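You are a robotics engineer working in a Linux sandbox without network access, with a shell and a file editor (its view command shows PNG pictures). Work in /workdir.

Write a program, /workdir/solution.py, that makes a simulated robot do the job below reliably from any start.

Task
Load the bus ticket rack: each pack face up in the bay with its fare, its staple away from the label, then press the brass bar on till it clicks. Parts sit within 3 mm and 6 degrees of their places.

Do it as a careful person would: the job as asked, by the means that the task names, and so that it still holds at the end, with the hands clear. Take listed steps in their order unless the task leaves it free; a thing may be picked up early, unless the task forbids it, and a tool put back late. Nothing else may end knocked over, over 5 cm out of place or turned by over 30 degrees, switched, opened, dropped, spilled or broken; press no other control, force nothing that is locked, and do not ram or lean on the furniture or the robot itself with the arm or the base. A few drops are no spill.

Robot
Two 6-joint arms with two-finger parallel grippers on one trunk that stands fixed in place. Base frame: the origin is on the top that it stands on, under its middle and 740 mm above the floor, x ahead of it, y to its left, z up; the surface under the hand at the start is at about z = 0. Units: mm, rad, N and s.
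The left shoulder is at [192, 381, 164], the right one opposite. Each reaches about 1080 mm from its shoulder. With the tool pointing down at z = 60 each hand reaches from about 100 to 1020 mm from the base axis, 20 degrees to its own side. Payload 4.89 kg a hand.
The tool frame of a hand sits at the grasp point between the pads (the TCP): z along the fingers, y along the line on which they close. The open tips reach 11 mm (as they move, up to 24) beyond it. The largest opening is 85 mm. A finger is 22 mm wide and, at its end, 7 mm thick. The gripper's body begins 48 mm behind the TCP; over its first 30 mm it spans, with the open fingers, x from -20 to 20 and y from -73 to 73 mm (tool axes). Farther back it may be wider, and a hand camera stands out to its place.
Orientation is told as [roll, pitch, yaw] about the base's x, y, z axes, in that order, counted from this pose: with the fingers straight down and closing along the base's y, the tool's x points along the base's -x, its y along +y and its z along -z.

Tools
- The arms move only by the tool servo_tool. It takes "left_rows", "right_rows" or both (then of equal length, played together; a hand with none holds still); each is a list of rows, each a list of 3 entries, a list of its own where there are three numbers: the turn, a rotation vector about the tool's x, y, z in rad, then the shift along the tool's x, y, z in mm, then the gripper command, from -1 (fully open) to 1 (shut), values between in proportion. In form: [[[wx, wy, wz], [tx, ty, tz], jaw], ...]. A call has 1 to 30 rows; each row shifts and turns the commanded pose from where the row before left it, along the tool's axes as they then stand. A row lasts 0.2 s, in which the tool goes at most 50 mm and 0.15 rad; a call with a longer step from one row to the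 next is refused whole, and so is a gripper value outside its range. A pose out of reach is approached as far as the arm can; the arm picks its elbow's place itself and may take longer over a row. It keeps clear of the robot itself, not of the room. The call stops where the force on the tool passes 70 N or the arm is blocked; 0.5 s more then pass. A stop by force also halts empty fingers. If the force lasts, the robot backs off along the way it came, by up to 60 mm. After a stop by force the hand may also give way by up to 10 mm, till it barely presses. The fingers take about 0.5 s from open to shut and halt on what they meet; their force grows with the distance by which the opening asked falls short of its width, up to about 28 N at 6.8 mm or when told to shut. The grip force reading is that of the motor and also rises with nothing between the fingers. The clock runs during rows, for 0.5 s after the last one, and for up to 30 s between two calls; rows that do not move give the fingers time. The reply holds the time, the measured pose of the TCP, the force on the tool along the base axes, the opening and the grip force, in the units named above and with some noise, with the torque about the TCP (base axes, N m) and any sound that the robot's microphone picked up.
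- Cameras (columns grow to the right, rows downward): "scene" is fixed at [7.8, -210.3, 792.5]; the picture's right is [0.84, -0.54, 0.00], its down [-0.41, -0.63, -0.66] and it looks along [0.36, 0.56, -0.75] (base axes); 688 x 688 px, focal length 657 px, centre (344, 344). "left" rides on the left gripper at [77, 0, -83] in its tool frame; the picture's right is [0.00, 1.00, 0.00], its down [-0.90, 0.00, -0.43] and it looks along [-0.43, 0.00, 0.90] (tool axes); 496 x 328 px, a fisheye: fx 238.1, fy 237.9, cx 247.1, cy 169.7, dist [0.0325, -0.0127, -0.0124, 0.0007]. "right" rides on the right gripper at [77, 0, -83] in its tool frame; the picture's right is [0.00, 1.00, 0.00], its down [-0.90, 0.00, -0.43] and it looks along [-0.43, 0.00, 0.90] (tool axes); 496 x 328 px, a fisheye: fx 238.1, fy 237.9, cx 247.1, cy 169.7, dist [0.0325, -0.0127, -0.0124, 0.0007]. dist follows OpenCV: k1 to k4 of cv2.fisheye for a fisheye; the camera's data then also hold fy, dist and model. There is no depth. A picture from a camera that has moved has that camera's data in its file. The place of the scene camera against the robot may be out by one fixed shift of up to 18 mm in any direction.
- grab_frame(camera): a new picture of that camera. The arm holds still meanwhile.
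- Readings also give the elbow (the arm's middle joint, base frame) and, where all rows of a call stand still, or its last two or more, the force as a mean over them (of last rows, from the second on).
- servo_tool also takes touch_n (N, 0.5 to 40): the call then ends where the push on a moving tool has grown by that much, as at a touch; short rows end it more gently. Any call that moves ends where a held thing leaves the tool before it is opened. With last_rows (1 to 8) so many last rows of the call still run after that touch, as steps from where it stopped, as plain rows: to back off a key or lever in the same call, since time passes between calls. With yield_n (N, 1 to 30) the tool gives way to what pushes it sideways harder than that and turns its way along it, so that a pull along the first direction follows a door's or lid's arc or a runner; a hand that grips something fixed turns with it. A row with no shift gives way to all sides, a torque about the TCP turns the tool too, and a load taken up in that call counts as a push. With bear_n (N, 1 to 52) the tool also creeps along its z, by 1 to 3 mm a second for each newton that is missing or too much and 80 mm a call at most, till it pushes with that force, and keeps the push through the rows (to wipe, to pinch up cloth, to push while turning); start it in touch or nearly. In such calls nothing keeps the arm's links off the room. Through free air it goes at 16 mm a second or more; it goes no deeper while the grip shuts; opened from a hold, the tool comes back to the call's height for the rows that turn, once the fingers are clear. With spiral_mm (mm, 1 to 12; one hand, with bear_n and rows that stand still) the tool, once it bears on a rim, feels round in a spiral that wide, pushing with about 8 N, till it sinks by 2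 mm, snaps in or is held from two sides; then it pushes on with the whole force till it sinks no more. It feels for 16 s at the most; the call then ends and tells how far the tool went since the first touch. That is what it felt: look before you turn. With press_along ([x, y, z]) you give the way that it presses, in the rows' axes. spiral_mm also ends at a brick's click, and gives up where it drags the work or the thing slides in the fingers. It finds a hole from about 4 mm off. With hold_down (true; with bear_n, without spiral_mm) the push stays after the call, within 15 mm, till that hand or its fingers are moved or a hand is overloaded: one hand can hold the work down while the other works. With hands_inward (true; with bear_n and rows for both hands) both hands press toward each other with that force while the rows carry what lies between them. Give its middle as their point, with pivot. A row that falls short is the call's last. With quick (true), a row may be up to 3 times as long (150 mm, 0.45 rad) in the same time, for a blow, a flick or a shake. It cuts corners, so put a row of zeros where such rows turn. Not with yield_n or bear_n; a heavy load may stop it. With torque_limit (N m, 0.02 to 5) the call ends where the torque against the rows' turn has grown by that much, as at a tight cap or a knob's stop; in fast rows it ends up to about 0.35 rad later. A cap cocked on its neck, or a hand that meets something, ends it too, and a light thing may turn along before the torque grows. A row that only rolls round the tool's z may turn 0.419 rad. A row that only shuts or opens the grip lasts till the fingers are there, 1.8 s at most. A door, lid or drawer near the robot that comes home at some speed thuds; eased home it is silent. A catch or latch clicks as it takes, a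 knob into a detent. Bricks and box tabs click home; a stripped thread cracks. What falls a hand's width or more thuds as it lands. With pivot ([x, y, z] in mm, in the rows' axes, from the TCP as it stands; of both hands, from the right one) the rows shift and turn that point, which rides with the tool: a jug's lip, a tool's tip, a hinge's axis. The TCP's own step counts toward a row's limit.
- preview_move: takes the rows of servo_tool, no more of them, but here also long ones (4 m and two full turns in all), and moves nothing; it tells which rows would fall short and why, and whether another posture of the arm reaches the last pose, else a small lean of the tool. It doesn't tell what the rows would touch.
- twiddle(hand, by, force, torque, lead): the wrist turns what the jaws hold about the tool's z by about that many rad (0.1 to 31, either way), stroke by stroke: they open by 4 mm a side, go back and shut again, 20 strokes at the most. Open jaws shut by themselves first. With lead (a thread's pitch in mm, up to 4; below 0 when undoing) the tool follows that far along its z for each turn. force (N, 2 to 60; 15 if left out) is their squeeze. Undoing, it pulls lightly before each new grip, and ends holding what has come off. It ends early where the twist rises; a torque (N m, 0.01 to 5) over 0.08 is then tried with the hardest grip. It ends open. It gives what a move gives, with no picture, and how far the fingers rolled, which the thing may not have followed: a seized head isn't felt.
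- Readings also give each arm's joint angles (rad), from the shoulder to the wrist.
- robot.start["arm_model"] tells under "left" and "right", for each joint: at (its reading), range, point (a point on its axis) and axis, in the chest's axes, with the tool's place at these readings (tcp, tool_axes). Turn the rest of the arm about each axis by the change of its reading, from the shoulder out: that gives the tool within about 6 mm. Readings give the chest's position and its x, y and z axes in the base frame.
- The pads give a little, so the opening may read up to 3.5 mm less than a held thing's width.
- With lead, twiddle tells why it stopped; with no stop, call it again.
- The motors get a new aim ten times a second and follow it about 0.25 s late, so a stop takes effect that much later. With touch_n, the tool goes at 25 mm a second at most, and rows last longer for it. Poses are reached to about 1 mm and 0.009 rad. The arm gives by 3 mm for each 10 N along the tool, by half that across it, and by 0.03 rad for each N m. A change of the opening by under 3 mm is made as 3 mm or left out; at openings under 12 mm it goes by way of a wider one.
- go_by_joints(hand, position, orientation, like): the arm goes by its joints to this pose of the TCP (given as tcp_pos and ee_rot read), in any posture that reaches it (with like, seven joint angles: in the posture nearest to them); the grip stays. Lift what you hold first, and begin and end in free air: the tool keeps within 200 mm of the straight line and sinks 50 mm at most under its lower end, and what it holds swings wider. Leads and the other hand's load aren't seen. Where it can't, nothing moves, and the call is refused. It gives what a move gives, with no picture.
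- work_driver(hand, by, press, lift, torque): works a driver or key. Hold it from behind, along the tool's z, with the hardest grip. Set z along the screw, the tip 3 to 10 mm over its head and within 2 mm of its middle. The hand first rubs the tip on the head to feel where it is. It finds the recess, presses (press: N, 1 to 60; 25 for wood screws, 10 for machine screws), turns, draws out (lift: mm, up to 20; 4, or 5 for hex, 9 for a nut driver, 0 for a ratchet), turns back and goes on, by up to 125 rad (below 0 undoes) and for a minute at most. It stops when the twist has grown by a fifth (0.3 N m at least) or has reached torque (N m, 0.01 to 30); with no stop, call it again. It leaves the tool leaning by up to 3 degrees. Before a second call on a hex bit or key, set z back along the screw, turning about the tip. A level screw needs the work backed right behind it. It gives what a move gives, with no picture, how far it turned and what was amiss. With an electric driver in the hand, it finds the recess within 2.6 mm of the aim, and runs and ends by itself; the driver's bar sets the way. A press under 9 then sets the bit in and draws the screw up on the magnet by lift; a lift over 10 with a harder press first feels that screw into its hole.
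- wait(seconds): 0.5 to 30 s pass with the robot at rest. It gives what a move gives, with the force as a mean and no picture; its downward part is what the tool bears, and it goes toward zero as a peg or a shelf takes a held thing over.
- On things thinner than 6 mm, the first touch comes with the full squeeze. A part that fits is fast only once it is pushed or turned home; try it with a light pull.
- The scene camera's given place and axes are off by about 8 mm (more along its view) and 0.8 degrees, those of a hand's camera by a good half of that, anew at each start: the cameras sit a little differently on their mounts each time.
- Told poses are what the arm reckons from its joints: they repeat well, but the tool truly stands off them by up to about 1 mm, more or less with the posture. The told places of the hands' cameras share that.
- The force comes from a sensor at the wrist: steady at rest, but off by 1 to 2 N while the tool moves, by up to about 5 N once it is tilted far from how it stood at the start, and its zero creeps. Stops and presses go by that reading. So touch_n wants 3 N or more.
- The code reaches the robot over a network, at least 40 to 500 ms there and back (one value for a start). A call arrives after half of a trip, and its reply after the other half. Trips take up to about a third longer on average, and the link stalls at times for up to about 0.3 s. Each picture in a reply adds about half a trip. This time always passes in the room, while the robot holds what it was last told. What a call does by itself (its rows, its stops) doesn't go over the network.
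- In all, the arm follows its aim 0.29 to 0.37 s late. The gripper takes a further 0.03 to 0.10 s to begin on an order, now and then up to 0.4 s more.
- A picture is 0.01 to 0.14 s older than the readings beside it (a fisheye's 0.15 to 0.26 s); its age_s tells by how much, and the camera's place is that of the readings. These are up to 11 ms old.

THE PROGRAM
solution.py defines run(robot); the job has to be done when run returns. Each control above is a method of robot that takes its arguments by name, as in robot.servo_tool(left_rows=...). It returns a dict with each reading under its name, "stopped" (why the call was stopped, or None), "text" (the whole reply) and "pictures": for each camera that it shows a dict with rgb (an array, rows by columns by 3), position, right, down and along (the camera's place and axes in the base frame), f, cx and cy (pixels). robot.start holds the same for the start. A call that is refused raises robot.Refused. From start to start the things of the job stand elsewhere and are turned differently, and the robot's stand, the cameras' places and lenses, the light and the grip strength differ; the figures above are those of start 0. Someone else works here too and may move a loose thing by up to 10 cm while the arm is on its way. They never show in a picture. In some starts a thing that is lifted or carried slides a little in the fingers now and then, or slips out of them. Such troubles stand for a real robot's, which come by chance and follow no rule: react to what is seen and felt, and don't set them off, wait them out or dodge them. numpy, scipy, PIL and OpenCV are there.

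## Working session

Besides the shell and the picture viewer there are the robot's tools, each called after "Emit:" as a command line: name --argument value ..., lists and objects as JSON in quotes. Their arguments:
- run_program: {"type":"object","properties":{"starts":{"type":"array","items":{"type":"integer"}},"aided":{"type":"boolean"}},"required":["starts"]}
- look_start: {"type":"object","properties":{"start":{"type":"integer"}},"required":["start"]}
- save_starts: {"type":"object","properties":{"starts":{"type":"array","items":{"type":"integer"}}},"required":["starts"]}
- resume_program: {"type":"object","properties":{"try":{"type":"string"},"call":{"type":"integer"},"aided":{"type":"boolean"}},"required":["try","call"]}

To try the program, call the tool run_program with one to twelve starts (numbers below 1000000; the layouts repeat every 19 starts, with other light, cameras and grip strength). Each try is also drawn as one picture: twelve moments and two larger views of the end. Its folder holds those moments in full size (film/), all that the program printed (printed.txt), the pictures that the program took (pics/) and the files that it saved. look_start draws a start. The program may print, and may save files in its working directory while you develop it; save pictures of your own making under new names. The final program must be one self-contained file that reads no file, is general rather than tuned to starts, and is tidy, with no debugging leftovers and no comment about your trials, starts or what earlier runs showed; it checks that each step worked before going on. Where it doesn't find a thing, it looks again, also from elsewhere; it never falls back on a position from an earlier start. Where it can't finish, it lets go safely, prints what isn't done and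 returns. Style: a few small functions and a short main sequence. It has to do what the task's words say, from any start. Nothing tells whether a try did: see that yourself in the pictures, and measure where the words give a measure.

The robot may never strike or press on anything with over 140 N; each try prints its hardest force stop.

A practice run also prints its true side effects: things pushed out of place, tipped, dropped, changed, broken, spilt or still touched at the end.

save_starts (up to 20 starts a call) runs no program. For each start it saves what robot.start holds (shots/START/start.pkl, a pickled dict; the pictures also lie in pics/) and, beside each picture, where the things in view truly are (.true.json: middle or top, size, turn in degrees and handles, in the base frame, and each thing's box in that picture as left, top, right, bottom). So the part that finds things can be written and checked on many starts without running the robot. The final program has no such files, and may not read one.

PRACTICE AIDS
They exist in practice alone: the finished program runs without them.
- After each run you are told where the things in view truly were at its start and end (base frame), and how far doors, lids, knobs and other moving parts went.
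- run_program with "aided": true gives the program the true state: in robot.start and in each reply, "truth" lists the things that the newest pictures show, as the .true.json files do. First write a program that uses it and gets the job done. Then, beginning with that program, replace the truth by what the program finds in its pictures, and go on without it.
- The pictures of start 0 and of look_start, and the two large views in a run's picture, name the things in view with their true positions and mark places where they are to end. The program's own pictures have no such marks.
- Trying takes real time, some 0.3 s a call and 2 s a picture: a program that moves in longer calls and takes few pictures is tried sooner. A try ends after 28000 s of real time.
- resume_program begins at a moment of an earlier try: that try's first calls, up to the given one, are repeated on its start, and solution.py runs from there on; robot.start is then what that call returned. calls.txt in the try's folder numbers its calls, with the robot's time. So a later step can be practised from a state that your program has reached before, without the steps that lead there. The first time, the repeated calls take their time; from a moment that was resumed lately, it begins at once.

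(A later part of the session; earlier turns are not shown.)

View /workdir/v/a.png

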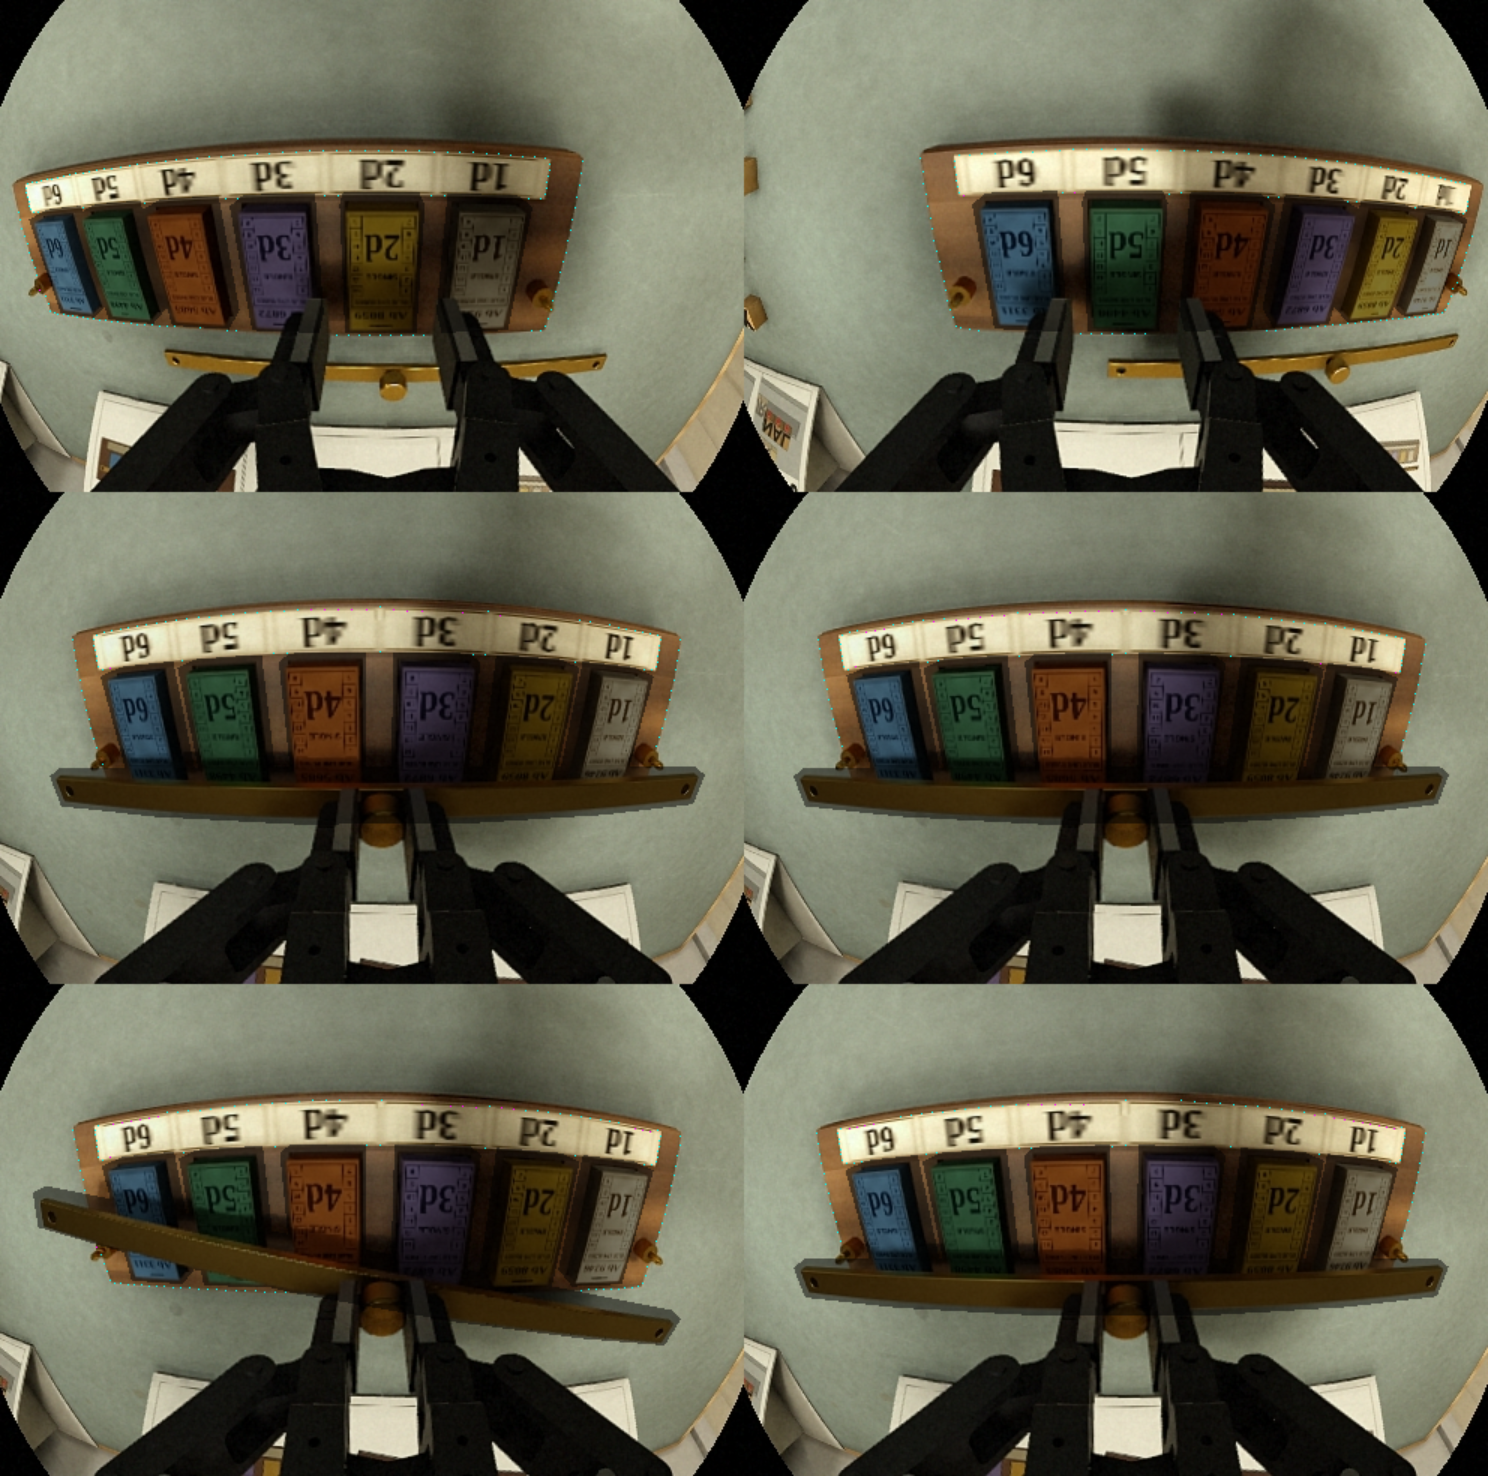

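```bash
cd /workdir && cat mk.sh && cat head.py && cat vis.py
```

```text
#!/bin/bash
cd /workdir
if [ "$1" = final ]; then cat head.py vis.py motion.py job.py > solution.py; else cat head.py vis.py motion.py job.py devtail.py $1 > solution.py; fi
python3 -m py_compile solution.py && wc -l solution.py
"""Loads the bus ticket rack: six packs into their bays, then the brass bar onto its posts."""
from itertools import product

import cv2
import numpy as np
from scipy.optimize import least_squares, minimize
from scipy.spatial.transform import Rotation

# A pose is (x, y, z, yaw, pitch, roll) in mm and rad. A pack's x points to its staple,
# the rack's x away from its label, the bar's x across it.
FARES = ("cream", "yellow", "purple", "orange", "green", "blue")
HUES = {"yellow": (78, 0.45), "purple": (-66, 0.2), "orange": (49, 0.58), "green": (156, 0.25),
        "blue": (-140, 0.25), "brass": (68, 0.4), "wood": (35, 0.18)}
PACK = np.array([32.0, 16.0, 7.0])
RACK = np.array([51.7, 174.0, 12.0])
BAR = np.array([7.0, 169.0, 2.5])
HUBS = ((240, 170), (310, 170))
RACK_Z, KNOB_Z, HOVER, CARRY_Z, PARK_Z, FRONT = 24.0, 28.8, 68.0, 84.0, 250.0, 515.0
BEARINGS = {"left": (2.4, 0.2), "right": (0.0, 1.0)}
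SURVEYS = ([(330, 520, -np.pi / 2), (330, 330, -np.pi / 2), (260, 200, -np.pi / 2), (330, 20, -np.pi / 2)],
           [(300, -20, np.pi / 2), (300, 130, np.pi / 2), (310, 280, np.pi / 2), (330, 410, np.pi / 2)],
           [(260, 20, 0), (260, 230, 0), (420, 420, 0), (420, 220, 0), (420, 20, 0)])
RACK_STANDS = ((-40, 0, 140, np.pi), (0, 0, 86, np.pi / 2), (20, 0, 140, 0), (15, 100, 58, 0), (15, -100, 58, 0))
LEANS, QUARTER_TURN = (0.0, -0.35, 0.35, 0.6, 0.87), 1.4
NUDGES = ((0, 0), (0, 0), (0.8, 0), (-0.8, 0), (0, 0.8), (0, -0.8))
TOOL_AXES = np.array([-1, 1, -1])
CORNERS = np.array([(x, y, z) for x in (-1, 1) for y in (-1, 1) for z in (-1, 1)])


def wrap(angle, period=2 * np.pi):
    return (angle + period / 2) % period - period / 2


def unit(angle):
    return np.array([np.cos(angle), np.sin(angle)])


def ramp(value, low, high):
    return np.clip((value - low) / (high - low), 0, 1)


def pose_of(x=0.0, y=0.0, z=0.0, yaw=0.0, pitch=0.0, roll=0.0):
    return np.array([x, y, z, yaw, pitch, roll], float)


def axes(pose):
    return Rotation.from_euler("ZYX", pose[3:]).as_matrix()


def placed(points, pose):
    return np.asarray(points) @ axes(pose).T + pose[:3]


def compose(outer, inner):
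    return np.r_[placed(inner[:3], outer), Rotation.from_matrix(axes(outer) @ axes(inner)).as_euler("ZYX")]


def relative(pose, origin):
    back = axes(origin).T
    return np.r_[back @ (pose - origin)[:3], Rotation.from_matrix(back @ axes(pose)).as_euler("ZYX")]


def grid(xs, ys, z):
    x, y = np.meshgrid(xs, ys, indexing="ij")
    return np.dstack([x, y, np.full(x.shape, z)])


class View:
    """A hand camera's picture. The mount is the camera's own shift and turn, shared by its views."""

    def __init__(self, picture, mount, tool, opening):
        self.data, self.mount, self.tool, self.opening = picture, mount, tool, opening
        self.rgb = picture["rgb"].astype(np.float32)
        self.turn = Rotation.from_matrix(np.column_stack([picture[k] for k in ("right", "down", "along")]))
        self.grey = self.rgb.sum(2)
        self.soft = cv2.GaussianBlur(self.rgb, (0, 0), 0.8)
        chroma = -np.diff(np.log(self.soft + 12), axis=2)
        lit = chroma[(self.soft.max(2) > 50) & (self.soft.max(2) < 235)]
        table = np.array([-0.01, 0.11])
        for radius in (0.15, 0.08, 0.05):
            near = lit[np.linalg.norm(lit - table, axis=1) < radius]
            table = np.median(near, axis=0) if len(near) else table
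        self.chroma = (chroma - table).astype(np.float32)
        self.hidden = np.zeros(self.grey.shape, np.float32)

    def hide(self, boxes):
        """Marks what these boxes (pose, half size) hide, so that no edge is looked for there."""
        self.hidden = sum((self.covered(pose, half + 2) for pose, half in boxes), 0 * self.hidden)

    def eye(self):
        return np.array(self.data["position"]) + self.turn.apply(self.mount[:3])

    def project(self, points):
        ray = (points - self.eye()) @ (self.turn * Rotation.from_rotvec(self.mount[3:])).as_matrix()
        off = np.hypot(ray[..., 0], ray[..., 1]) + 1e-9
        angle = np.arctan2(off, ray[..., 2])
        scale = angle * np.polyval([*self.data["dist"][::-1], 1], np.minimum(angle, 1.2) ** 2) / off
        return ray[..., :2] * scale[..., None] * [self.data["f"], self.data["fy"]] + [self.data["cx"], self.data["cy"]]

    def sees(self, points):
        """Which points lie within the picture and not behind a finger."""
        pixels = self.project(points)
        inside = np.all((pixels > 4) & (pixels < np.array(self.rgb.shape[1::-1]) - 5), axis=-1)
        inside &= np.linalg.norm(pixels - [self.data["cx"], self.data["cy"]], axis=-1) < self.data["f"]
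        eye = relative(pose_of(*self.eye()), self.tool)[:3]
        ray = (points - self.eye()) @ axes(self.tool)
        for x in (-13, 0, 13):
            share = (x - eye[0]) / np.maximum(ray[..., 0], 1e-6)
            height = eye[2] + share * ray[..., 2]
            over_tips = height + tip_reach(self.opening)
            aside = np.abs(eye[1] + share * ray[..., 1]) - self.opening / 2
            finger = (over_tips > -1.5) & (aside > -1) & (aside < np.maximum(14, 1.2 * over_tips - 10))
            inside &= (share > 1) | ~finger & (height < 42)
        return inside

    def facing(self, pose):
        """The cosine of the angle at which a pack's face is seen."""
        return np.cos(np.arctan2(np.hypot(*(eye := relative(pose_of(*self.eye()), pose))[:2]), eye[2] - PACK[2]))

    def covered(self, pose, half):
        """The pixels that a box of that half size covers."""
        rim = CORNERS[:, None] * half * [[1, share, 1] for share in (1, 0.6, 0.2)]
        hull = cv2.convexHull(np.int32(8 * self.project(placed(rim.reshape(-1, 3), pose))))
        return cv2.fillConvexPoly(np.zeros(self.grey.shape, np.uint8), hull, 1, shift=3)

    def sample(self, image, pixels):
        flat = pixels.reshape(len(pixels), -1, 2).astype(np.float32)
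        values = cv2.remap(image, flat, None, cv2.INTER_CUBIC, borderMode=cv2.BORDER_REPLICATE)
        return values.reshape(pixels.shape[:-1] + image.shape[2:])

    def face(self, pose):
        """The ink on the upper face of a pack at this pose, whatever the shadows on it."""
        level = np.log(self.sample(self.grey, self.project(placed(FACE, pose))).clip(0) + 30)
        return cv2.morphologyEx(level, cv2.MORPH_BLACKHAT, np.ones((9, 9), np.uint8))

    def likeness(self, colour):
        """How well each pixel shows the colour, from 0 to 1."""
        red, yellow = np.moveaxis(self.chroma, 2, 0)
        strength = np.hypot(red, yellow)
        if colour == "cream":
            level = self.soft[..., 1]
            glare, shade = ramp(self.soft.min(2), 190, 240), ramp(level, 130, 60)
            warm = ramp(red + 0.1 * glare - 0.05 * shade, 0.035, 0.065) * ramp(yellow + 0.12 * glare, -0.05, -0.01)
            return warm * ramp(strength - 0.08 * shade, 0.32, 0.25) * ramp(level, 35, 55)
        hue, least = HUES[colour]
        astray = np.abs(wrap(np.degrees(np.arctan2(yellow, red)) - hue, 360))
        spread = 8 if 40 < hue < 90 else 20
        return ramp(strength, 0.75 * least, 1.15 * least) * ramp(astray, 2 * spread, spread)


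def tip_reach(opening):
    return np.interp(opening, [0, 18, 32, 44, 64, 85], [24.1, 24.3, 23.3, 21.8, 17.8, 11.0])


def survey(views, colour, z):
    """The colour's likeness over the table as seen from above, in cells of 2 mm."""
    points = grid(np.arange(0, 640, 2.0), np.arange(-280, 720, 2.0), z)
    total, weight = 0.0, 1e-6
    for view in views:
        ray = view.eye() - points
        steep = view.sees(points) * (ray[..., 2] / np.linalg.norm(ray, axis=2)) ** 6
        total = total + steep * view.sample(view.likeness(colour), view.project(points))
        weight = weight + steep
    return points, (total / weight).astype(np.float32)


def search(views, colour, half, z, decoys=(), near=None):
    """The best place for a flat oblong of that colour and half size, and how well it matches."""
    points, chart = survey(views, colour, z)
    span = np.arange(-max(half[:2]) - 14, max(half[:2]) + 15, 2.0)
    cells = grid(span, span, 0.0)
    allowed = points[..., 0] < FRONT + 20
    if near is not None:
        allowed &= np.linalg.norm(points[..., :2] - near[:2], axis=2) < 130
    for decoy in decoys:
        allowed &= np.linalg.norm(points[..., :2] - decoy[:2], axis=2) > 25
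    best = (-1.0, None)
    for yaw in np.arange(-np.pi / 2, np.pi / 2, 4 / max(half)):
        beyond = (np.abs(cells @ axes(pose_of(yaw=yaw))) - half)[..., :2].max(2)
        core, ring = ramp(beyond, 1, -1), (beyond > 2) & (beyond < 10)
        match = cv2.filter2D(chart, -1, core / core.sum() - ring / ring.sum(), borderType=cv2.BORDER_CONSTANT) * allowed
        at = np.unravel_index(match.argmax(), match.shape)
        if match[at] > best[0]:
            best = float(match[at]), pose_of(*points[at], yaw)
    return best


def outline(xs, ys, z, contrast, wall=np.inf):
    """Points along an oblong's sides: place, outward normal, colour step and how far its wall may show."""
    spread = lambda low, high: np.linspace(low + 2.5, high - 2.5, max(6, int((high - low) / 6)))
    rows = [(x, y, z, 0, way, 0) for x in spread(*xs) for y, way in zip(ys, (-1, 1))]
    rows += [(x, y, z, way, 0, 0) for y in spread(*ys) for x, way in zip(xs, (-1, 1))]
    return np.array([(*row, *contrast, wall) for row in rows])


RACK_EDGES = np.vstack(
    [outline((-49, -28.45), (-155.4, 155.4), 0, (0.33, 0.33, 0.33)), outline((-51.7, 51.7), (-174, 174), 0, (1, -1, 0), -0.5)]
    + [outline((-25, 40.5), (y - 16.75, y + 16.75), 0, (-0.33, -0.33, -0.33), -2) for y in range(-125, 126, 50)])
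BAR_EDGES = outline((-7, 7), (-169, 169), 2.5, (0.5, 0.5, -1))


def find_edges(view, edges, pose, reach):
    """Looks across each edge for its step; gives the points, where they show, their normals and the count looked for."""
    points, outward = placed(edges[:, :3], pose), edges[:, 3:6] @ axes(pose).T
    pixels = view.project(points)
    along = view.project(points + np.cross(outward, axes(pose)[:, 2])) - pixels
    along /= np.linalg.norm(along, axis=1, keepdims=True)
    across = along[:, ::-1] * [1, -1]
    across *= np.sign(np.sum((view.project(points + outward) - pixels) * across, axis=1))[:, None]
    wall = np.sum((view.project(points - [0, 0, 4]) - pixels) * across, axis=1)
    steps = np.arange(-reach - 1, reach + 1.1, 0.25)
    taps = steps[:, None, None] * across[:, None, None] + np.arange(-2, 3)[:, None] * along[:, None, None]
    profile = np.einsum("nstc,nc->ns", view.sample(view.rgb, pixels[:, None, None] + taps), edges[:, 6:9]) / 5
    drop = profile[:, :-6] - profile[:, 6:]
    at = drop[:, 1:-1].argmax(1)
    before, peak, after = (drop[np.arange(len(at)), at + k] for k in range(3))
    offset = steps[at + 4] + 0.25 * np.clip((before - after) / (2 * (before - 2 * peak + after) - 1e-9), -1, 1)
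    wanted = view.sees(points) & (wall < edges[:, 9]) & (view.sample(view.hidden, pixels) < 0.1)
    found = wanted & (peak > np.maximum(5, np.maximum(before, after) - 1e-6))
    return edges[found, :3], (pixels + offset[:, None] * across)[found], across[found], wanted.sum()


def fit_edges(views, edges, pose, free=(0, 1, 3), reaches=(8, 5, 3, 2), calibrate=False):
    """Refines the free parts of a pose, and the mount if asked; also gives the share of the edges that agree."""
    pose, free, mount = pose.copy(), list(free), views[0].mount
    scale = np.array([1, 1, 1, 0.01, 0.01, 0.01])

    def misses(change):
        pose[free] = first[free] + change[:len(free)] * scale[free]
        if calibrate:
            mount[:] = change[-6:] * scale
        return np.concatenate([np.sum((seen - view.project(placed(points, pose))) * across, axis=1)
                               for view, (points, seen, across, _) in zip(views, matches)] + [0.05 * change])

    first = pose.copy()
    change = np.r_[np.zeros(len(free)), mount / scale] if calibrate else np.zeros(len(free))
    for reach in reaches:
        matches = [find_edges(view, edges, pose, reach) for view in views]
        change = least_squares(misses, change, loss="cauchy", f_scale=reach / 5, diff_step=None).x
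        agree = np.abs(misses(change)[:-len(change)]) < 1
    return pose, agree.sum() / max(sum(match[3] for match in matches), 40)


FACE = grid(np.arange(-31, 31.1, 0.5), np.arange(-15, 15.1, 0.5), PACK[2])


def ticket_print():
    """The ink on a pack's face: staple, lines of text, fare, frame and the boxes down both sides."""
    blocks = [(28.3, 29.7, -6, 6, 0.45), (20.3, 24.6, -13, 13, 0.45), (13.3, 15.7, -12.8, 12.8, 0.5), (-1.1, 1.9, -7.2, 7.2, 0.5),
              (-21.4, -7.9, -7, -4.7, 1), (-21.2, -12.4, -2, 0.1, 1), (-21.4, -8.4, 1.6, 7.4, 0.6),
              (17.7, 18.2, -14.5, 14.5, 0.7), (-30.55, -30.05, -14.5, 14.5, 0.7)]
    for side in (-1, 1):
        strips = [(-30.3, 18, 14.5, 0.25, 0.7), (-30.3, 10.7, 8.8, 0.25, 0.45)]
        for rule in np.linspace(-24.44, 10.7, 7):
            strips += [(rule - 0.25, rule + 0.25, 11.65, 2.85, 0.4), (rule - 4, rule - 1.8, 11.7, 0.9, 0.45)]
        blocks += [(x0, x1, side * y - half, side * y + half, ink) for x0, x1, y, half, ink in strips]
    cover = lambda value, low, high: np.clip(2 * (np.minimum(high, value + 0.25) - np.maximum(low, value - 0.25)), 0, 1)
    return sum(ink * cover(FACE[..., 0] - 0.25, x0, x1) * cover(FACE[..., 1], y0, y1) for x0, x1, y0, y1, ink in blocks)


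def climb(score, pose, free, stride):
    """The pose nearby with the best score, and that score. The free parts are in the thing's own axes."""
    def moved(change):
        step = np.zeros(6)
        step[list(free)] = change
        return compose(pose, step * [1, 1, 1, 0.04, 0.04, 0.04])

    simplex = stride * np.eye(len(free) + 1, len(free), -1)
    best = minimize(lambda change: -score(moved(change)), simplex[0], method="Nelder-Mead",
                    options={"initial_simplex": simplex, "xatol": stride / 15, "fatol": np.inf})
    return moved(best.x), -best.fun


def fit_shape(views, colour, pose, free):
    """Lays a pack's silhouette over the colour; gives the pose and the net count of pixels explained."""
    gains = [(view.likeness(colour) - 0.5).astype(np.float32) for view in views]

    def gain(pose):
        masks = [view.covered(pose, PACK) for view in views]
        return sum(cv2.mean(g, mask)[0] * cv2.countNonZero(mask) for g, mask in zip(gains, masks))

    for stride in (5, 2):
        pose, score = climb(gain, pose, free, stride)
    return pose, score


def fit_print(view, pose, free=(0, 1, 3), blurs=(3, 1.5, 0.8)):
    """Lays the print over a pack's upper face; gives the pose and the correlation."""
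    def soften(image):
        image = cv2.GaussianBlur(image, (0, 0), blur).ravel()
        return (image - image.mean()) / (np.linalg.norm(image - image.mean()) + 1e-9)

    for blur in blurs:
        wanted = soften(ticket_print())
        pose, match = climb(lambda pose: soften(view.face(pose)) @ wanted, pose, free, blur / 2)
    return pose, match
```

```bash
cd /workdir && cat motion.py && cat job.py && cat devtail.py
```

```text
class Stuck(Exception):
    """A step that cannot be finished."""


def raised(pose, by):
    return pose + pose_of(z=by)


class Hand:
    """One arm with its camera. Its poses have no roll, and at yaw 0 the camera is on the robot's side."""

    def __init__(self, robot, side):
        self.robot, self.side = robot, side
        self.sign = 1 if side == "left" else -1
        self.base = np.array(robot.start["arm_model"][side]["point"][0][:2])
        self.reply, self.jaw = robot.start, -1.0
        self.mount, self.calibrated = np.zeros(6), False
        self.resync()

    def measured(self):
        return np.r_[self.reply[self.side + "_tcp_pos"], self.reply[self.side + "_ee_rot"][::-1]]

    def width(self):
        return float(self.reply[self.side + "_gripper_width"])

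    def resync(self):
        self.aim = self.measured()
        self.pose = self.unwound(self.aim)

    def look(self):
        picture = self.robot.grab_frame(camera=self.side)["pictures"][self.side]
        return View(picture, self.mount, self.measured(), self.width())

    def heading(self, pose):
        """The way the arm points at this pose, which is the yaw in the middle of the wrist's range."""
        wrist = placed([0, 0, 242], pose)[:2] - self.base
        angle = np.arctan2(wrist[1], wrist[0]) + self.sign * np.arcsin(min(1.0, 134 / np.hypot(*wrist)))
        return wrap(angle - self.sign * 0.8) + self.sign * 0.8

    def unwound(self, pose):
        middle = self.heading(pose)
        return np.r_[pose[:3], middle + wrap(pose[3] - middle), pose[4], 0.0]

    def over(self, hub, pose):
        """The pose over the hub with the wrist wound and leaning as at the given one."""
        via = np.r_[hub, max(pose[2], CARRY_Z), pose[3:]]
        twist = np.clip(wrap(pose[3] - self.heading(pose)), -2.9, 2.9)
        for _ in range(4):
            via[3] = self.heading(via) + twist
        return via

    def route(self, goal, *beyond):
        """A way to the goal from which the further poses are in reach, or None. Wide turns are made over a hub."""
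        goal = self.unwound(goal)
        ways = [[self.over(hub, self.pose), self.over(hub, goal), goal] for hub in HUBS]
        if np.hypot(*(goal - self.pose)[3:5]) < 0.7:
            ways.insert(0, [goal])
        for way in ways:
            rows = self.rows([self.unwound(pose) for pose in way + list(beyond)], 400, 1.0)
            if "fall short" not in self.robot.preview_move(**{self.side + "_rows": rows})["text"]:
                return way
        return None

    def rows(self, poses, step, twist):
        rows, aim, last = [], self.aim, self.pose
        for pose in poses:
            count = np.ceil(max(np.linalg.norm((pose - last)[:3]) / step, np.linalg.norm((pose - last)[3:]) / twist, 1))
            for at in np.linspace(last, pose, int(count) + 1)[1:]:
                change = relative(at, aim)
                turn = Rotation.from_matrix(axes(change)).as_rotvec()
                rows.append([(turn * TOOL_AXES).tolist(), (change[:3] * TOOL_AXES).tolist(), self.jaw])
                aim = at
            last = pose
        return rows

    def servo(self, rows, **options):
        self.reply = self.robot.servo_tool(**{self.side + "_rows": rows}, **options)
        return self.reply["stopped"]

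    def still(self, count):
        return [[[0, 0, 0], [0, 0, 0], self.jaw]] * count

    def move(self, *poses, step=40.0, **options):
        """Goes through the poses; tells whether it got to the last."""
        poses = [self.unwound(pose) for pose in poses]
        rows = self.rows(poses, step, 0.12) + self.still(2)
        stopped = any(self.servo(rows[i:i + 30], **options) for i in range(0, len(rows), 30))
        miss = relative(self.measured(), poses[-1])
        if stopped or np.linalg.norm(miss[:3]) > 3 or np.linalg.norm(miss[3:]) > 0.03:
            self.resync()
            return False
        self.pose, self.aim = poses[-1], compose(poses[-1], 0.25 * miss)
        return True

    def rise(self, z=CARRY_Z):
        return self.pose[2] > z - 2 or self.move(raised(self.pose, z - self.pose[2]))

    def go(self, goal):
        way = self.rise() and self.route(goal)
        return bool(way) and self.move(*way)

    def press(self, force, count):
        self.servo(self.still(count), bear_n=force)
        self.resync()

    def grip(self, opening):
        jaw = float(np.clip(1 - opening / 42.5, -1, 1))
        if jaw != self.jaw:
            self.jaw = jaw
            self.servo(self.still(4))
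        return self.width()

    def swing(self, bearing):
        """Swings high about the arm's own base to that bearing."""
        self.rise(PARK_Z)
        offset = self.pose[:2] - self.base
        start = wrap(np.arctan2(offset[1], offset[0]) - self.sign * 0.8) + self.sign * 0.8
        arc = np.linspace([np.hypot(*offset), start], [400, bearing], int(abs(bearing - start) / 0.15) + 2)
        poses = [pose_of(*(self.base + radius * unit(angle)), self.pose[2]) for radius, angle in arc]
        return self.move(*(pose + pose_of(yaw=self.heading(pose)) for pose in poses))


class Bench:
    """What is known of the table, and the hand at work there."""

    def __init__(self, robot):
        self.hands = {side: Hand(robot, side) for side in ("left", "right")}
        self.hand = self.rack = None
        self.places, self.loaded, self.surveys = {}, set(), 0

    def use(self, side):
        """Swings the other arm out of the way and this one in."""
        if self.hand is not self.hands[side]:
            for name in sorted(self.hands, key=lambda name: name == side):
                if not self.hands[name].swing(BEARINGS[name][name == side]):
                    raise Stuck(f"the {name} arm cannot swing")
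            self.hand = self.hands[side]
        return self.hand

    def arm_for(self, place):
        """The hand for a thing: the one at work if the thing is neither too near its base nor too far."""
        radius = {side: np.linalg.norm(place[:2] - hand.base) for side, hand in self.hands.items()}
        hand = self.use("left" if radius["right"] > 895 or self.hand.side == "left" and radius["left"] > 300 else "right")
        if not hand.calibrated:
            calibrate(self)
        return hand

    def views_from(self, poses):
        return [self.hand.look() for pose in poses if self.hand.go(pose)]

    def overview(self):
        """Pictures of the whole table, from other places than the last time."""
        self.surveys += 1
        views = self.views_from([pose_of(x, y, 170, yaw) for x, y, yaw in SURVEYS[self.surveys % len(SURVEYS)]])
        if not views:
            raise Stuck("the table cannot be looked over")
        return views

    def bay(self, colour):
        return compose(self.rack, pose_of(7.75, 125 - 50 * FARES.index(colour), 3))

    def boxes(self):
        return [(self.bay(colour), PACK) for colour in self.loaded]


def across(pose):
    """The same pose of an oblong, turned so that its x points away from the robot."""
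    return np.r_[pose[:3], wrap(pose[3], np.pi), 0, 0]


def rack_in(view, guess, free):
    """The rack's pose in a view, whichever way round it stands."""
    return max((fit_edges([view], RACK_EDGES, guess + pose_of(yaw=turn), free, (12, 6, 3, 2)) for turn in (0, np.pi)),
               key=lambda fit: fit[1])


def calibrate(bench):
    """Measures the rack, and how the hand's camera is mounted, from pictures all round the rack."""
    hand = bench.hand
    for _ in range(3):
        views = bench.views_from([compose(across(bench.rack), pose_of(*stand)) for stand in RACK_STANDS])
        high = [view for view in views if view.tool[2] > 150]
        if len(high) == 2 and len(views) > 3:
            hand.mount[:] = 0
            bench.rack = rack_in(high[1], search(high[1:], "wood", RACK, RACK_Z)[1], (0, 1, 2, 3))[0]
            bench.rack[2] = RACK_Z
            for some, reaches in ((high, (30, 15, 6, 3)), (views, (8, 4, 2, 2))):
                for view in some:
                    view.hide(bench.boxes())
                bench.rack, agreement = fit_edges(some, RACK_EDGES, bench.rack, reaches=reaches, calibrate=True)
            if agreement > 0.7:
                hand.calibrated = True
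                return
        hand.mount[:] = 0
        bench.rack = search(bench.overview(), "wood", RACK, RACK_Z)[1]
    raise Stuck("the rack is not found")


def check_rack(bench, view, *held):
    """Measures the rack anew in this view. If it is not there any more, finds it again and gives False."""
    for reaches in ((3, 2), (10, 5, 3, 2)):
        view.hide([*bench.boxes(), *held])
        rack, agreement = fit_edges([view], RACK_EDGES, bench.rack, reaches=reaches)
        if agreement > 0.62:
            bench.rack = rack
            return True
    bench.hand.rise(190)
    view = bench.hand.look()
    rack, agreement = rack_in(view, search([view], "wood", RACK, RACK_Z)[1], (0, 1, 3))
    if agreement < 0.55:
        guess = search(bench.overview(), "wood", RACK, RACK_Z)[1]
        rack = next((rack_in(view, guess, (0, 1, 3))[0] for view in bench.views_from([raised(guess, 140)])), guess)
    bench.rack = rack
    return False


def flat_pack(views, colour, guess):
    """A pack's pose if it lies face up on the table, and how well its print bears that out."""
    view = max(views, key=lambda view: view.sees(guess[None, :3])[0] / np.linalg.norm(view.eye() - guess[:3]))
    shape = fit_shape([view], colour, pose_of(*guess[:2], PACK[2], guess[3]), (0, 1, 3))[0]
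    return max((fit_print(view, shape + pose_of(yaw=turn)) for turn in (0, np.pi)), key=lambda fit: fit[1])


def tumbled_pack(bench, colour, guess):
    """A pack's pose however it lies, from pictures all round it; None if no pack is there."""
    first = bench.hand.pose[3]
    views = bench.views_from([pose_of(*(guess[:2] - 25 * unit(yaw)), 115, yaw) for yaw in first + np.arange(4) * np.pi / 2])
    if len(views) < 2:
        return None
    middle = max((search(views, colour, PACK, z, near=guess) for z in (10, 25, 40)), key=lambda found: found[0])[1]
    attitudes = [(0, 0, 0), (0, 0.4, 0), (0, -0.4, 0), (0, 0, 0.8), (0, 0, -0.8), (0, 0, 1.57), (0, 1.56, 0), (1.57, 1.56, 0)]
    box, gain = max((fit_shape(views, colour, compose(middle, pose_of(0, 0, 0, *attitude)), range(6)) for attitude in attitudes),
                    key=lambda fit: fit[1])
    if gain < 0.25 * sum(view.covered(box, PACK).sum() for view in views):
        return None
    prints = []
    for face in (compose(box, pose_of(yaw=turn, roll=flip)) for turn in (0, np.pi) for flip in (0, np.pi)):
        view = max(views, key=lambda view: view.facing(face))
        prints.append((fit_print(view, face, (0, 1, 2, 3))[1] if view.facing(face) > 0.25 else 0.35 - view.facing(face) / 10, face))
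    return max(prints, key=lambda found: found[0])[1]


def face_up(pack):
    return axes(pack)[2, 2] > np.cos(0.2)


def grasps(pack):
    """Ways to take a pack, the best first: the tool's pose, the width gripped and the lean to add that rights the pack."""
    frame, ways = axes(pack), []
    floor = placed(CORNERS * PACK, pack)[:, 2].min()
    for axis, side, lean in product((1, 0), (1, -1), LEANS):
        yaw = np.arctan2(-side * frame[0, axis], side * frame[1, axis])
        tilt = wrap(np.arctan2(-frame[:2, 2] @ unit(yaw), frame[2, 2]) - 0.4) + 0.4
        tilt = np.pi if abs(tilt) > 2.6 else tilt
        turn = np.clip(tilt - (np.pi / 2 if tilt > 1.9 else 0), 0, QUARTER_TURN)
        turn = turn if lean + turn < LEANS[1] + QUARTER_TURN + 0.01 and not face_up(pack) else 0.0
        tip = pack[:2] + unit(yaw) * (np.sign(lean) * (12 if axis else 5) - 7.7 * np.sin(2 * lean))
        height = max(pack[2] - 2, max(floor, 0) + 2 + 11 * abs(np.sin(lean)))
        tool = compose(pose_of(*tip, height, yaw, lean), pose_of(z=tip_reach(2 * PACK[axis])))
        camera = placed([-77, 0, 83], tool)
        if face_up(pack):
            cost = 0.5 * (side < 0) if axis and not lean else 3 + abs(lean)
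        else:
            cost = 3 * (abs(tilt) > 0.9 and not turn) + abs(lean) + 0.5 * (axis == (turn > 1)) + 2 * abs(frame[2, axis])
        if abs(frame[2, axis]) < 0.75 and camera[0] < FRONT:
            ways.append((cost + (camera[0] < 130), tool, 2 * PACK[axis], turn))
    return [way[1:] for way in sorted(ways, key=lambda way: way[0])]


def plan_grasp(hand, pack, blocked):
    """The best grasp in reach, leaving out the widths at which the fingers have met something."""
    hand.rise()
    for tool, width, turn in sorted(grasps(pack), key=lambda way: blocked.count(way[1])):
        hand.grip(width + 14)
        if hand.route(raised(tool, HOVER), tool):
            return tool, width, turn
    raise Stuck("a pack is out of reach")


def approach_pack(bench, colour, blocked):
    """Brings a hand over the pack, looking again till its pose is sure; gives the pose and the grasp."""
    pack, sure, decoys = bench.places[colour], False, []
    for _ in range(10):
        if pack is None:
            views = bench.overview()
            pack, sure = flat_pack(views, colour, search(views, colour, PACK, 12, decoys)[1])[0], False
        hand = bench.arm_for(pack)
        grasp = plan_grasp(hand, pack, blocked)
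        if not hand.go(raised(grasp[0], HOVER)):
            continue
        if sure:
            return pack, grasp
        view = hand.look()
        score, guess = search([view], colour, PACK, 12, decoys, near=pack)
        if score < 0.4:
            pack = None
            continue
        pack, match = flat_pack([view], colour, guess)
        sure = match > 0.55
        if not sure and np.linalg.norm((guess - grasp[0])[:2]) < 45:
            pack, sure = tumbled_pack(bench, colour, guess), True
            decoys += [guess] * (pack is None)
    raise Stuck(f"the {colour} pack is not found")


def take(hand, tool, width):
    """Goes down to the grasp, grips and lifts; tells whether the thing is in the hand."""
    hand.move(tool, touch_n=6)
    if hand.measured()[2] < tool[2] + 6 and abs(hand.grip(0) - width) < 4:
        hand.rise()
        return hand.width() > width - 4
    hand.grip(width + 14)
    hand.rise()
    return False


def free_spots(bench, colour):
    """Places on the open table, the clearest first."""
    others = [place[:2] for name, place in bench.places.items() if place is not None and name not in {colour, *bench.loaded}]
    spots = [pose_of(x, y) for x in range(170, 291, 30) for y in range(0, 271, 30)]

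    def clearance(spot):
        from_rack = np.linalg.norm(np.maximum(np.abs(relative(spot, bench.rack)[:2]) - RACK[:2], 0))
        return min([from_rack + 25] + [np.linalg.norm(spot[:2] - other) for other in others])
    return sorted(spots, key=clearance, reverse=True)


def set_aside(bench, colour, in_hand, turn=0.0):
    """Lays the held pack on a free spot, leaning the tool further by the turn."""
    hand, width = bench.hand, bench.hand.width()
    for spot, yaw in product(free_spots(bench, colour)[:6], (-np.pi / 2, np.pi / 2, np.pi, 0)):
        tool = pose_of(yaw=yaw, pitch=hand.pose[4] + turn)
        corners = placed(CORNERS * PACK, compose(tool, in_hand))
        tool[:3] = spot[:3] - [*corners.mean(0)[:2], corners[:, 2].min()]
        if hand.route(raised(tool, HOVER), tool):
            if hand.go(raised(tool, HOVER)):
                hand.move(raised(tool, -3), touch_n=4)
                bench.places[colour] = compose(tool, in_hand)
            if hand.width() < width - 4 or hand.pose[2] < tool[2] + 25:
                hand.grip(width + 14)
                return
    raise Stuck(f"there is no room to lay the {colour} pack down")


def held_pack(view, in_hand):
    """Where the pack sits in the hand, as it may have slid; None if its print is not there."""
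    for x, z in ((0, 0), (0, -4), (6, -2), (-6, -2), (0, -8)):
        pack, match = fit_print(view, compose(view.tool, raised(in_hand, z) + pose_of(x)), (0, 1, 2))
        tilted, better = fit_print(view, pack, (0, 2, 4), (3, 1))
        if max(match, better) > 0.62:
            return raised(relative(tilted if better > match + 0.04 else pack, view.tool), -0.4)
    return None


def insert(bench, colour, in_hand):
    """Lowers the held pack into its bay and lets go; gives False where it is lost or will not go in."""
    hand = bench.hand
    for nudge in NUDGES:
        above = compose(bench.bay(colour), relative(pose_of(), in_hand))
        if not hand.go(np.r_[above[:2], CARRY_Z, above[3:]]) or hand.width() < 28:
            return False
        view = hand.look()
        in_hand = held_pack(view, in_hand)
        if in_hand is None:
            return False
        if not check_rack(bench, view, (compose(view.tool, in_hand), PACK)):
            continue
        seat = compose(compose(bench.bay(colour), pose_of(*nudge)), relative(pose_of(), in_hand))
        if hand.move(np.r_[seat[:2], CARRY_Z - 8, seat[3:]]) and hand.move(raised(seat, 7), touch_n=6):
            hand.move(raised(seat, -3), step=1, touch_n=4)
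            if 1 < hand.pose[2] - seat[2] < 5.5:
                hand.press(8, 4)
            if abs(hand.pose[2] - seat[2]) < 1.8 and hand.width() > 28:
                hand.grip(40)
                return hand.rise()
    return False


def in_bay(bench, view, colour):
    bay = bench.bay(colour)
    pack, match = fit_print(view, bay)
    miss = relative(pack, bay)
    tint = view.sample(view.likeness(colour), view.project(placed(FACE, pack))).mean()
    return match > 0.55 and tint > 0.3 and np.abs(miss[:2]).max() < 2 and abs(miss[3]) < 0.05


def load_pack(bench, colour):
    """Brings a pack into its bay, by way of the open table where it must be turned or taken anew."""
    blocked = []
    for _ in range(12):
        pack, (tool, width, turn) = approach_pack(bench, colour, blocked)
        hand, in_hand, bench.places[colour] = bench.hand, relative(pack, tool), pack
        if not take(hand, tool, width):
            blocked.append(width)
            continue
        blocked.clear()
        if face_up(pack) and width < 48 and not tool[4]:
            if insert(bench, colour, pose_of(*in_hand[:4])):
                view = hand.look()
                bench.loaded.add(colour)
                if check_rack(bench, view) and in_bay(bench, view, colour):
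                    return
                bench.loaded.remove(colour)
            bench.places[colour] = pose_of(*hand.pose[:2], PACK[2], hand.pose[3])
        if hand.jaw > 0.9 and hand.width() > width - 4:
            hand.rise()
            set_aside(bench, colour, in_hand, turn)
    raise Stuck(f"the {colour} pack will not go into its bay")


def check_bays(bench):
    """Looks into all bays and takes those that are not right off the list."""
    for group in (FARES[:3], FARES[3:]):
        for _ in range(3):
            views = bench.views_from([raised(across(bench.bay(group[1])), 65)])
            if views and check_rack(bench, views[0]):
                break
        for colour in group:
            if not views or not in_bay(bench, views[0], colour):
                bench.loaded.discard(colour)
                bench.places[colour] = pose_of(*bench.bay(colour)[:2], PACK[2], bench.rack[3])


def load_packs(bench):
    for _ in range(4):
        reach = lambda colour: np.linalg.norm(bench.places[colour][:2] - bench.hands["right"].base)
        for colour in sorted(set(FARES) - bench.loaded, key=reach):
            load_pack(bench, colour)
        check_bays(bench)
        if len(bench.loaded) == len(FARES):
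            return
    raise Stuck("not all packs stay in their bays")


def approach_bar(bench):
    """Brings the hand over the bar's knob, looking again till its pose is sure."""
    hand, bar = bench.hand, bench.places["brass"]
    hand.grip(36)
    for _ in range(8):
        if bar is None:
            bar = search(bench.overview(), "brass", BAR, 15)[1]
        stand = across(pose_of(*bar[:2], max(bar[2] + 75, 90), bar[3]))
        views = bench.views_from([stand])
        score, guess = max((search(views, "brass", BAR, z) for z in (5, 22, 40)), key=lambda found: found[0]) if views else (0, None)
        if score < 0.35:
            bar = None
            continue
        bar, agreement = fit_edges(views, BAR_EDGES, np.r_[guess[:2], BAR[2], guess[3:]])
        if agreement < 0.8:
            views += bench.views_from([compose(stand, pose_of(-60, z=30)), compose(stand, pose_of(z=50))])
            guess = max((search(views, "brass", BAR, z) for z in (5, 15, 25, 35, 45)), key=lambda found: found[0])[1]
            bar, agreement = max((fit_edges(views, BAR_EDGES, guess + pose_of(roll=roll), (0, 1, 2, 3, 5), (14, 8, 4, 2))
                                  for roll in (0, 0.1, -0.1)), key=lambda fit: fit[1])
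        if agreement > 0.45 and np.linalg.norm((bar - stand)[:2]) < 25:
            return bar
    raise Stuck("the bar is not found")


def bar_seat(bench):
    return across(compose(bench.rack, pose_of(21.75, 0, 13.5)))


def press_home(hand, seat_z):
    """Presses the held bar down; tells whether it clicked and sank to its seat."""
    for force in (32, 42):
        hand.press(force, 8)
        if "snap" in hand.reply["text"] or "click" in hand.reply["text"]:
            return hand.pose[2] < seat_z + 3
    return False


def lower_bar(bench):
    """Lowers the held bar onto the posts; gives the tool's height at the seat, or None where it fails."""
    hand, in_hand = bench.hand, pose_of(z=-KNOB_Z)
    for _ in range(5):
        if not hand.go(raised(bar_seat(bench), KNOB_Z + 28)) or hand.width() < 14:
            return None
        view = hand.look()
        bar = compose(view.tool, in_hand)
        bar[3] = search([view], "brass", BAR, bar[2], near=bar)[1][3]
        bar, agreement = fit_edges([view], BAR_EDGES, bar, (0, 2, 3), (12, 6, 3, 2))
        if agreement > 0.4 and check_rack(bench, view, (bar, BAR)):
            in_hand = relative(bar, view.tool)
            seat = compose(bar_seat(bench), relative(pose_of(), in_hand))
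            if hand.move(raised(seat, 20)) and hand.move(raised(seat, 13), touch_n=6):
                hand.move(raised(seat, -1), step=1, touch_n=4)
                if 0 < hand.pose[2] - seat[2] < 11 and hand.width() > 14:
                    hand.press(10, 4)
                    if hand.pose[2] - seat[2] < 5.5:
                        return seat[2]
    return None


def fit_bar(bench):
    """Takes the bar by its knob, sets it on the posts and presses it on."""
    hand, clicked = bench.hand, False
    for _ in range(8):
        bar = bench.places["brass"] = approach_bar(bench)
        miss = relative(across(bar), bar_seat(bench))
        on_posts = np.abs(miss[:2]).max() < 3 and abs(miss[3]) < 0.02 and abs(miss[2]) < 6
        if on_posts and clicked:
            return
        knob = across(compose(bar, pose_of(z=KNOB_Z)))
        if not hand.go(raised(knob, 50)):
            continue
        if on_posts:
            hand.move(knob, touch_n=6)
            hand.grip(0)
            seat_z = bar_seat(bench)[2] + KNOB_Z
        else:
            seat_z = lower_bar(bench) if take(hand, knob, 18) else None
        clicked = seat_z is not None and press_home(hand, seat_z)
        let_go(hand)
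        bench.places["brass"] = across(raised(hand.pose, -55))
    raise Stuck("the bar is not pressed on")


def let_go(hand):
    """Sets down whatever the hand holds, opens and draws back."""
    if hand.jaw > 0.9:
        if hand.width() > 10 and hand.pose[2] > 75:
            hand.move(raised(hand.pose, 20 - hand.pose[2]), touch_n=4)
        hand.grip(hand.width() + 14)
    hand.rise(100)


def find_things(bench):
    bench.use("right")
    views = bench.overview()
    bench.rack = search(views, "wood", RACK, RACK_Z)[1]
    calibrate(bench)
    for colour in FARES:
        bench.places[colour] = flat_pack(views, colour, search(views, colour, PACK, 12)[1])[0]
    bench.places["brass"] = search(views, "brass", BAR, 5)[1]


def run(robot):
    bench = Bench(robot)
    try:
        find_things(bench)
        load_packs(bench)
        fit_bar(bench)
        print("Done: all six packs are in their bays and the bar has clicked on.")
    except (Stuck, robot.Refused) as trouble:
        missing = [f"{FARES.index(colour) + 1}d" for colour in FARES if colour not in bench.loaded]
        print(f"Not done: {trouble}. Packs not loaded: {', '.join(missing) or 'none'}; the bar is not known to be on.")
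    if bench.hand:
        let_go(bench.hand)
        bench.hand.rise(PARK_Z)


# ---- development tail ----
import pickle, traceback, functools
LOG, TRUTH = [], {}
def _f(x):
    if isinstance(x, np.ndarray) and x.shape == (6,): return '(' + ' '.join(f'{v:.1f}' for v in np.r_[x[:3], np.degrees(x[3:])]).replace(' 0.0 0.0', '') + ')'
    if isinstance(x, (tuple, list)): return '[' + ','.join(_f(v) for v in x) + ']'
    if isinstance(x, (float, np.floating)): return f'{x:.2f}'
    if isinstance(x, (str, int, bool, np.bool_)) or x is None: return str(x)
    return '.'
OUT = open('trace.txt', 'w'); STACK = []; NOW = [0]
def say(*a): OUT.write(f'{NOW[0]:.0f} ' + ' ' * len(STACK) + ' '.join(map(str, a)) + '\n'); OUT.flush()
def traced(fn):
    @functools.wraps(fn)
    def w(*a, **k):
        STACK.append(fn.__name__)
        try: r = fn(*a, **k)
        finally: STACK.pop()
        say(fn.__name__, *[x for x in a if isinstance(x, str)], '->', _f(r)); return r
    return w
for _n in 'search fit_edges calibrate check_rack flat_pack tumbled_pack plan_grasp approach_pack take set_aside held_pack insert in_bay load_pack check_bays approach_bar press_home lower_bar fit_bar'.split():
    if _n in globals(): globals()[_n] = traced(globals()[_n])
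_look, _servo, _route = Hand.look, Hand.servo, Hand.route
def look(self):
    r = self.robot.grab_frame(camera=self.side); p = r['pictures'][self.side]
    for t in r.get('truth', []): TRUTH[t['name']] = t
    LOG.append(dict(tag='/'.join(STACK), side=self.side, pic={k: v for k, v in p.items() if k != 'rgb'}, mount=self.mount.copy(),
                    reply={k: v for k, v in self.reply.items() if k not in ('truth', 'pictures')}, truth=dict(TRUTH)))
    say('look', len(LOG) - 1, _f(self.measured()))
    return View(p, self.mount, self.measured(), self.width())
def servo(self, rows, **o):
    r = _servo(self, rows, **o); NOW[0] = self.reply['time']
    extra = [l[:110] for l in self.reply['text'].split('\n') if l.startswith('heard')]
    if o or r or extra:
        say('servo', o, _f(self.measured()), np.array(self.reply[self.side + '_wrist_force']).tolist(), self.width(), (r or '')[:90] if 'changed by as much' not in (r or '') else 'touch', *extra)
    return r
def route(self, goal, *b):
    w = _route(self, goal, *b)
    if w is None: say('no route', _f(goal))
    return w
Hand.look, Hand.servo, Hand.route = look, servo, route
_run = run
def run(robot):
    try: (experiment if 'experiment' in globals() else _run)(robot)
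    except Exception: traceback.print_exc(); say(traceback.format_exc())
    finally: pickle.dump(LOG, open('log.pkl', 'wb'))
```

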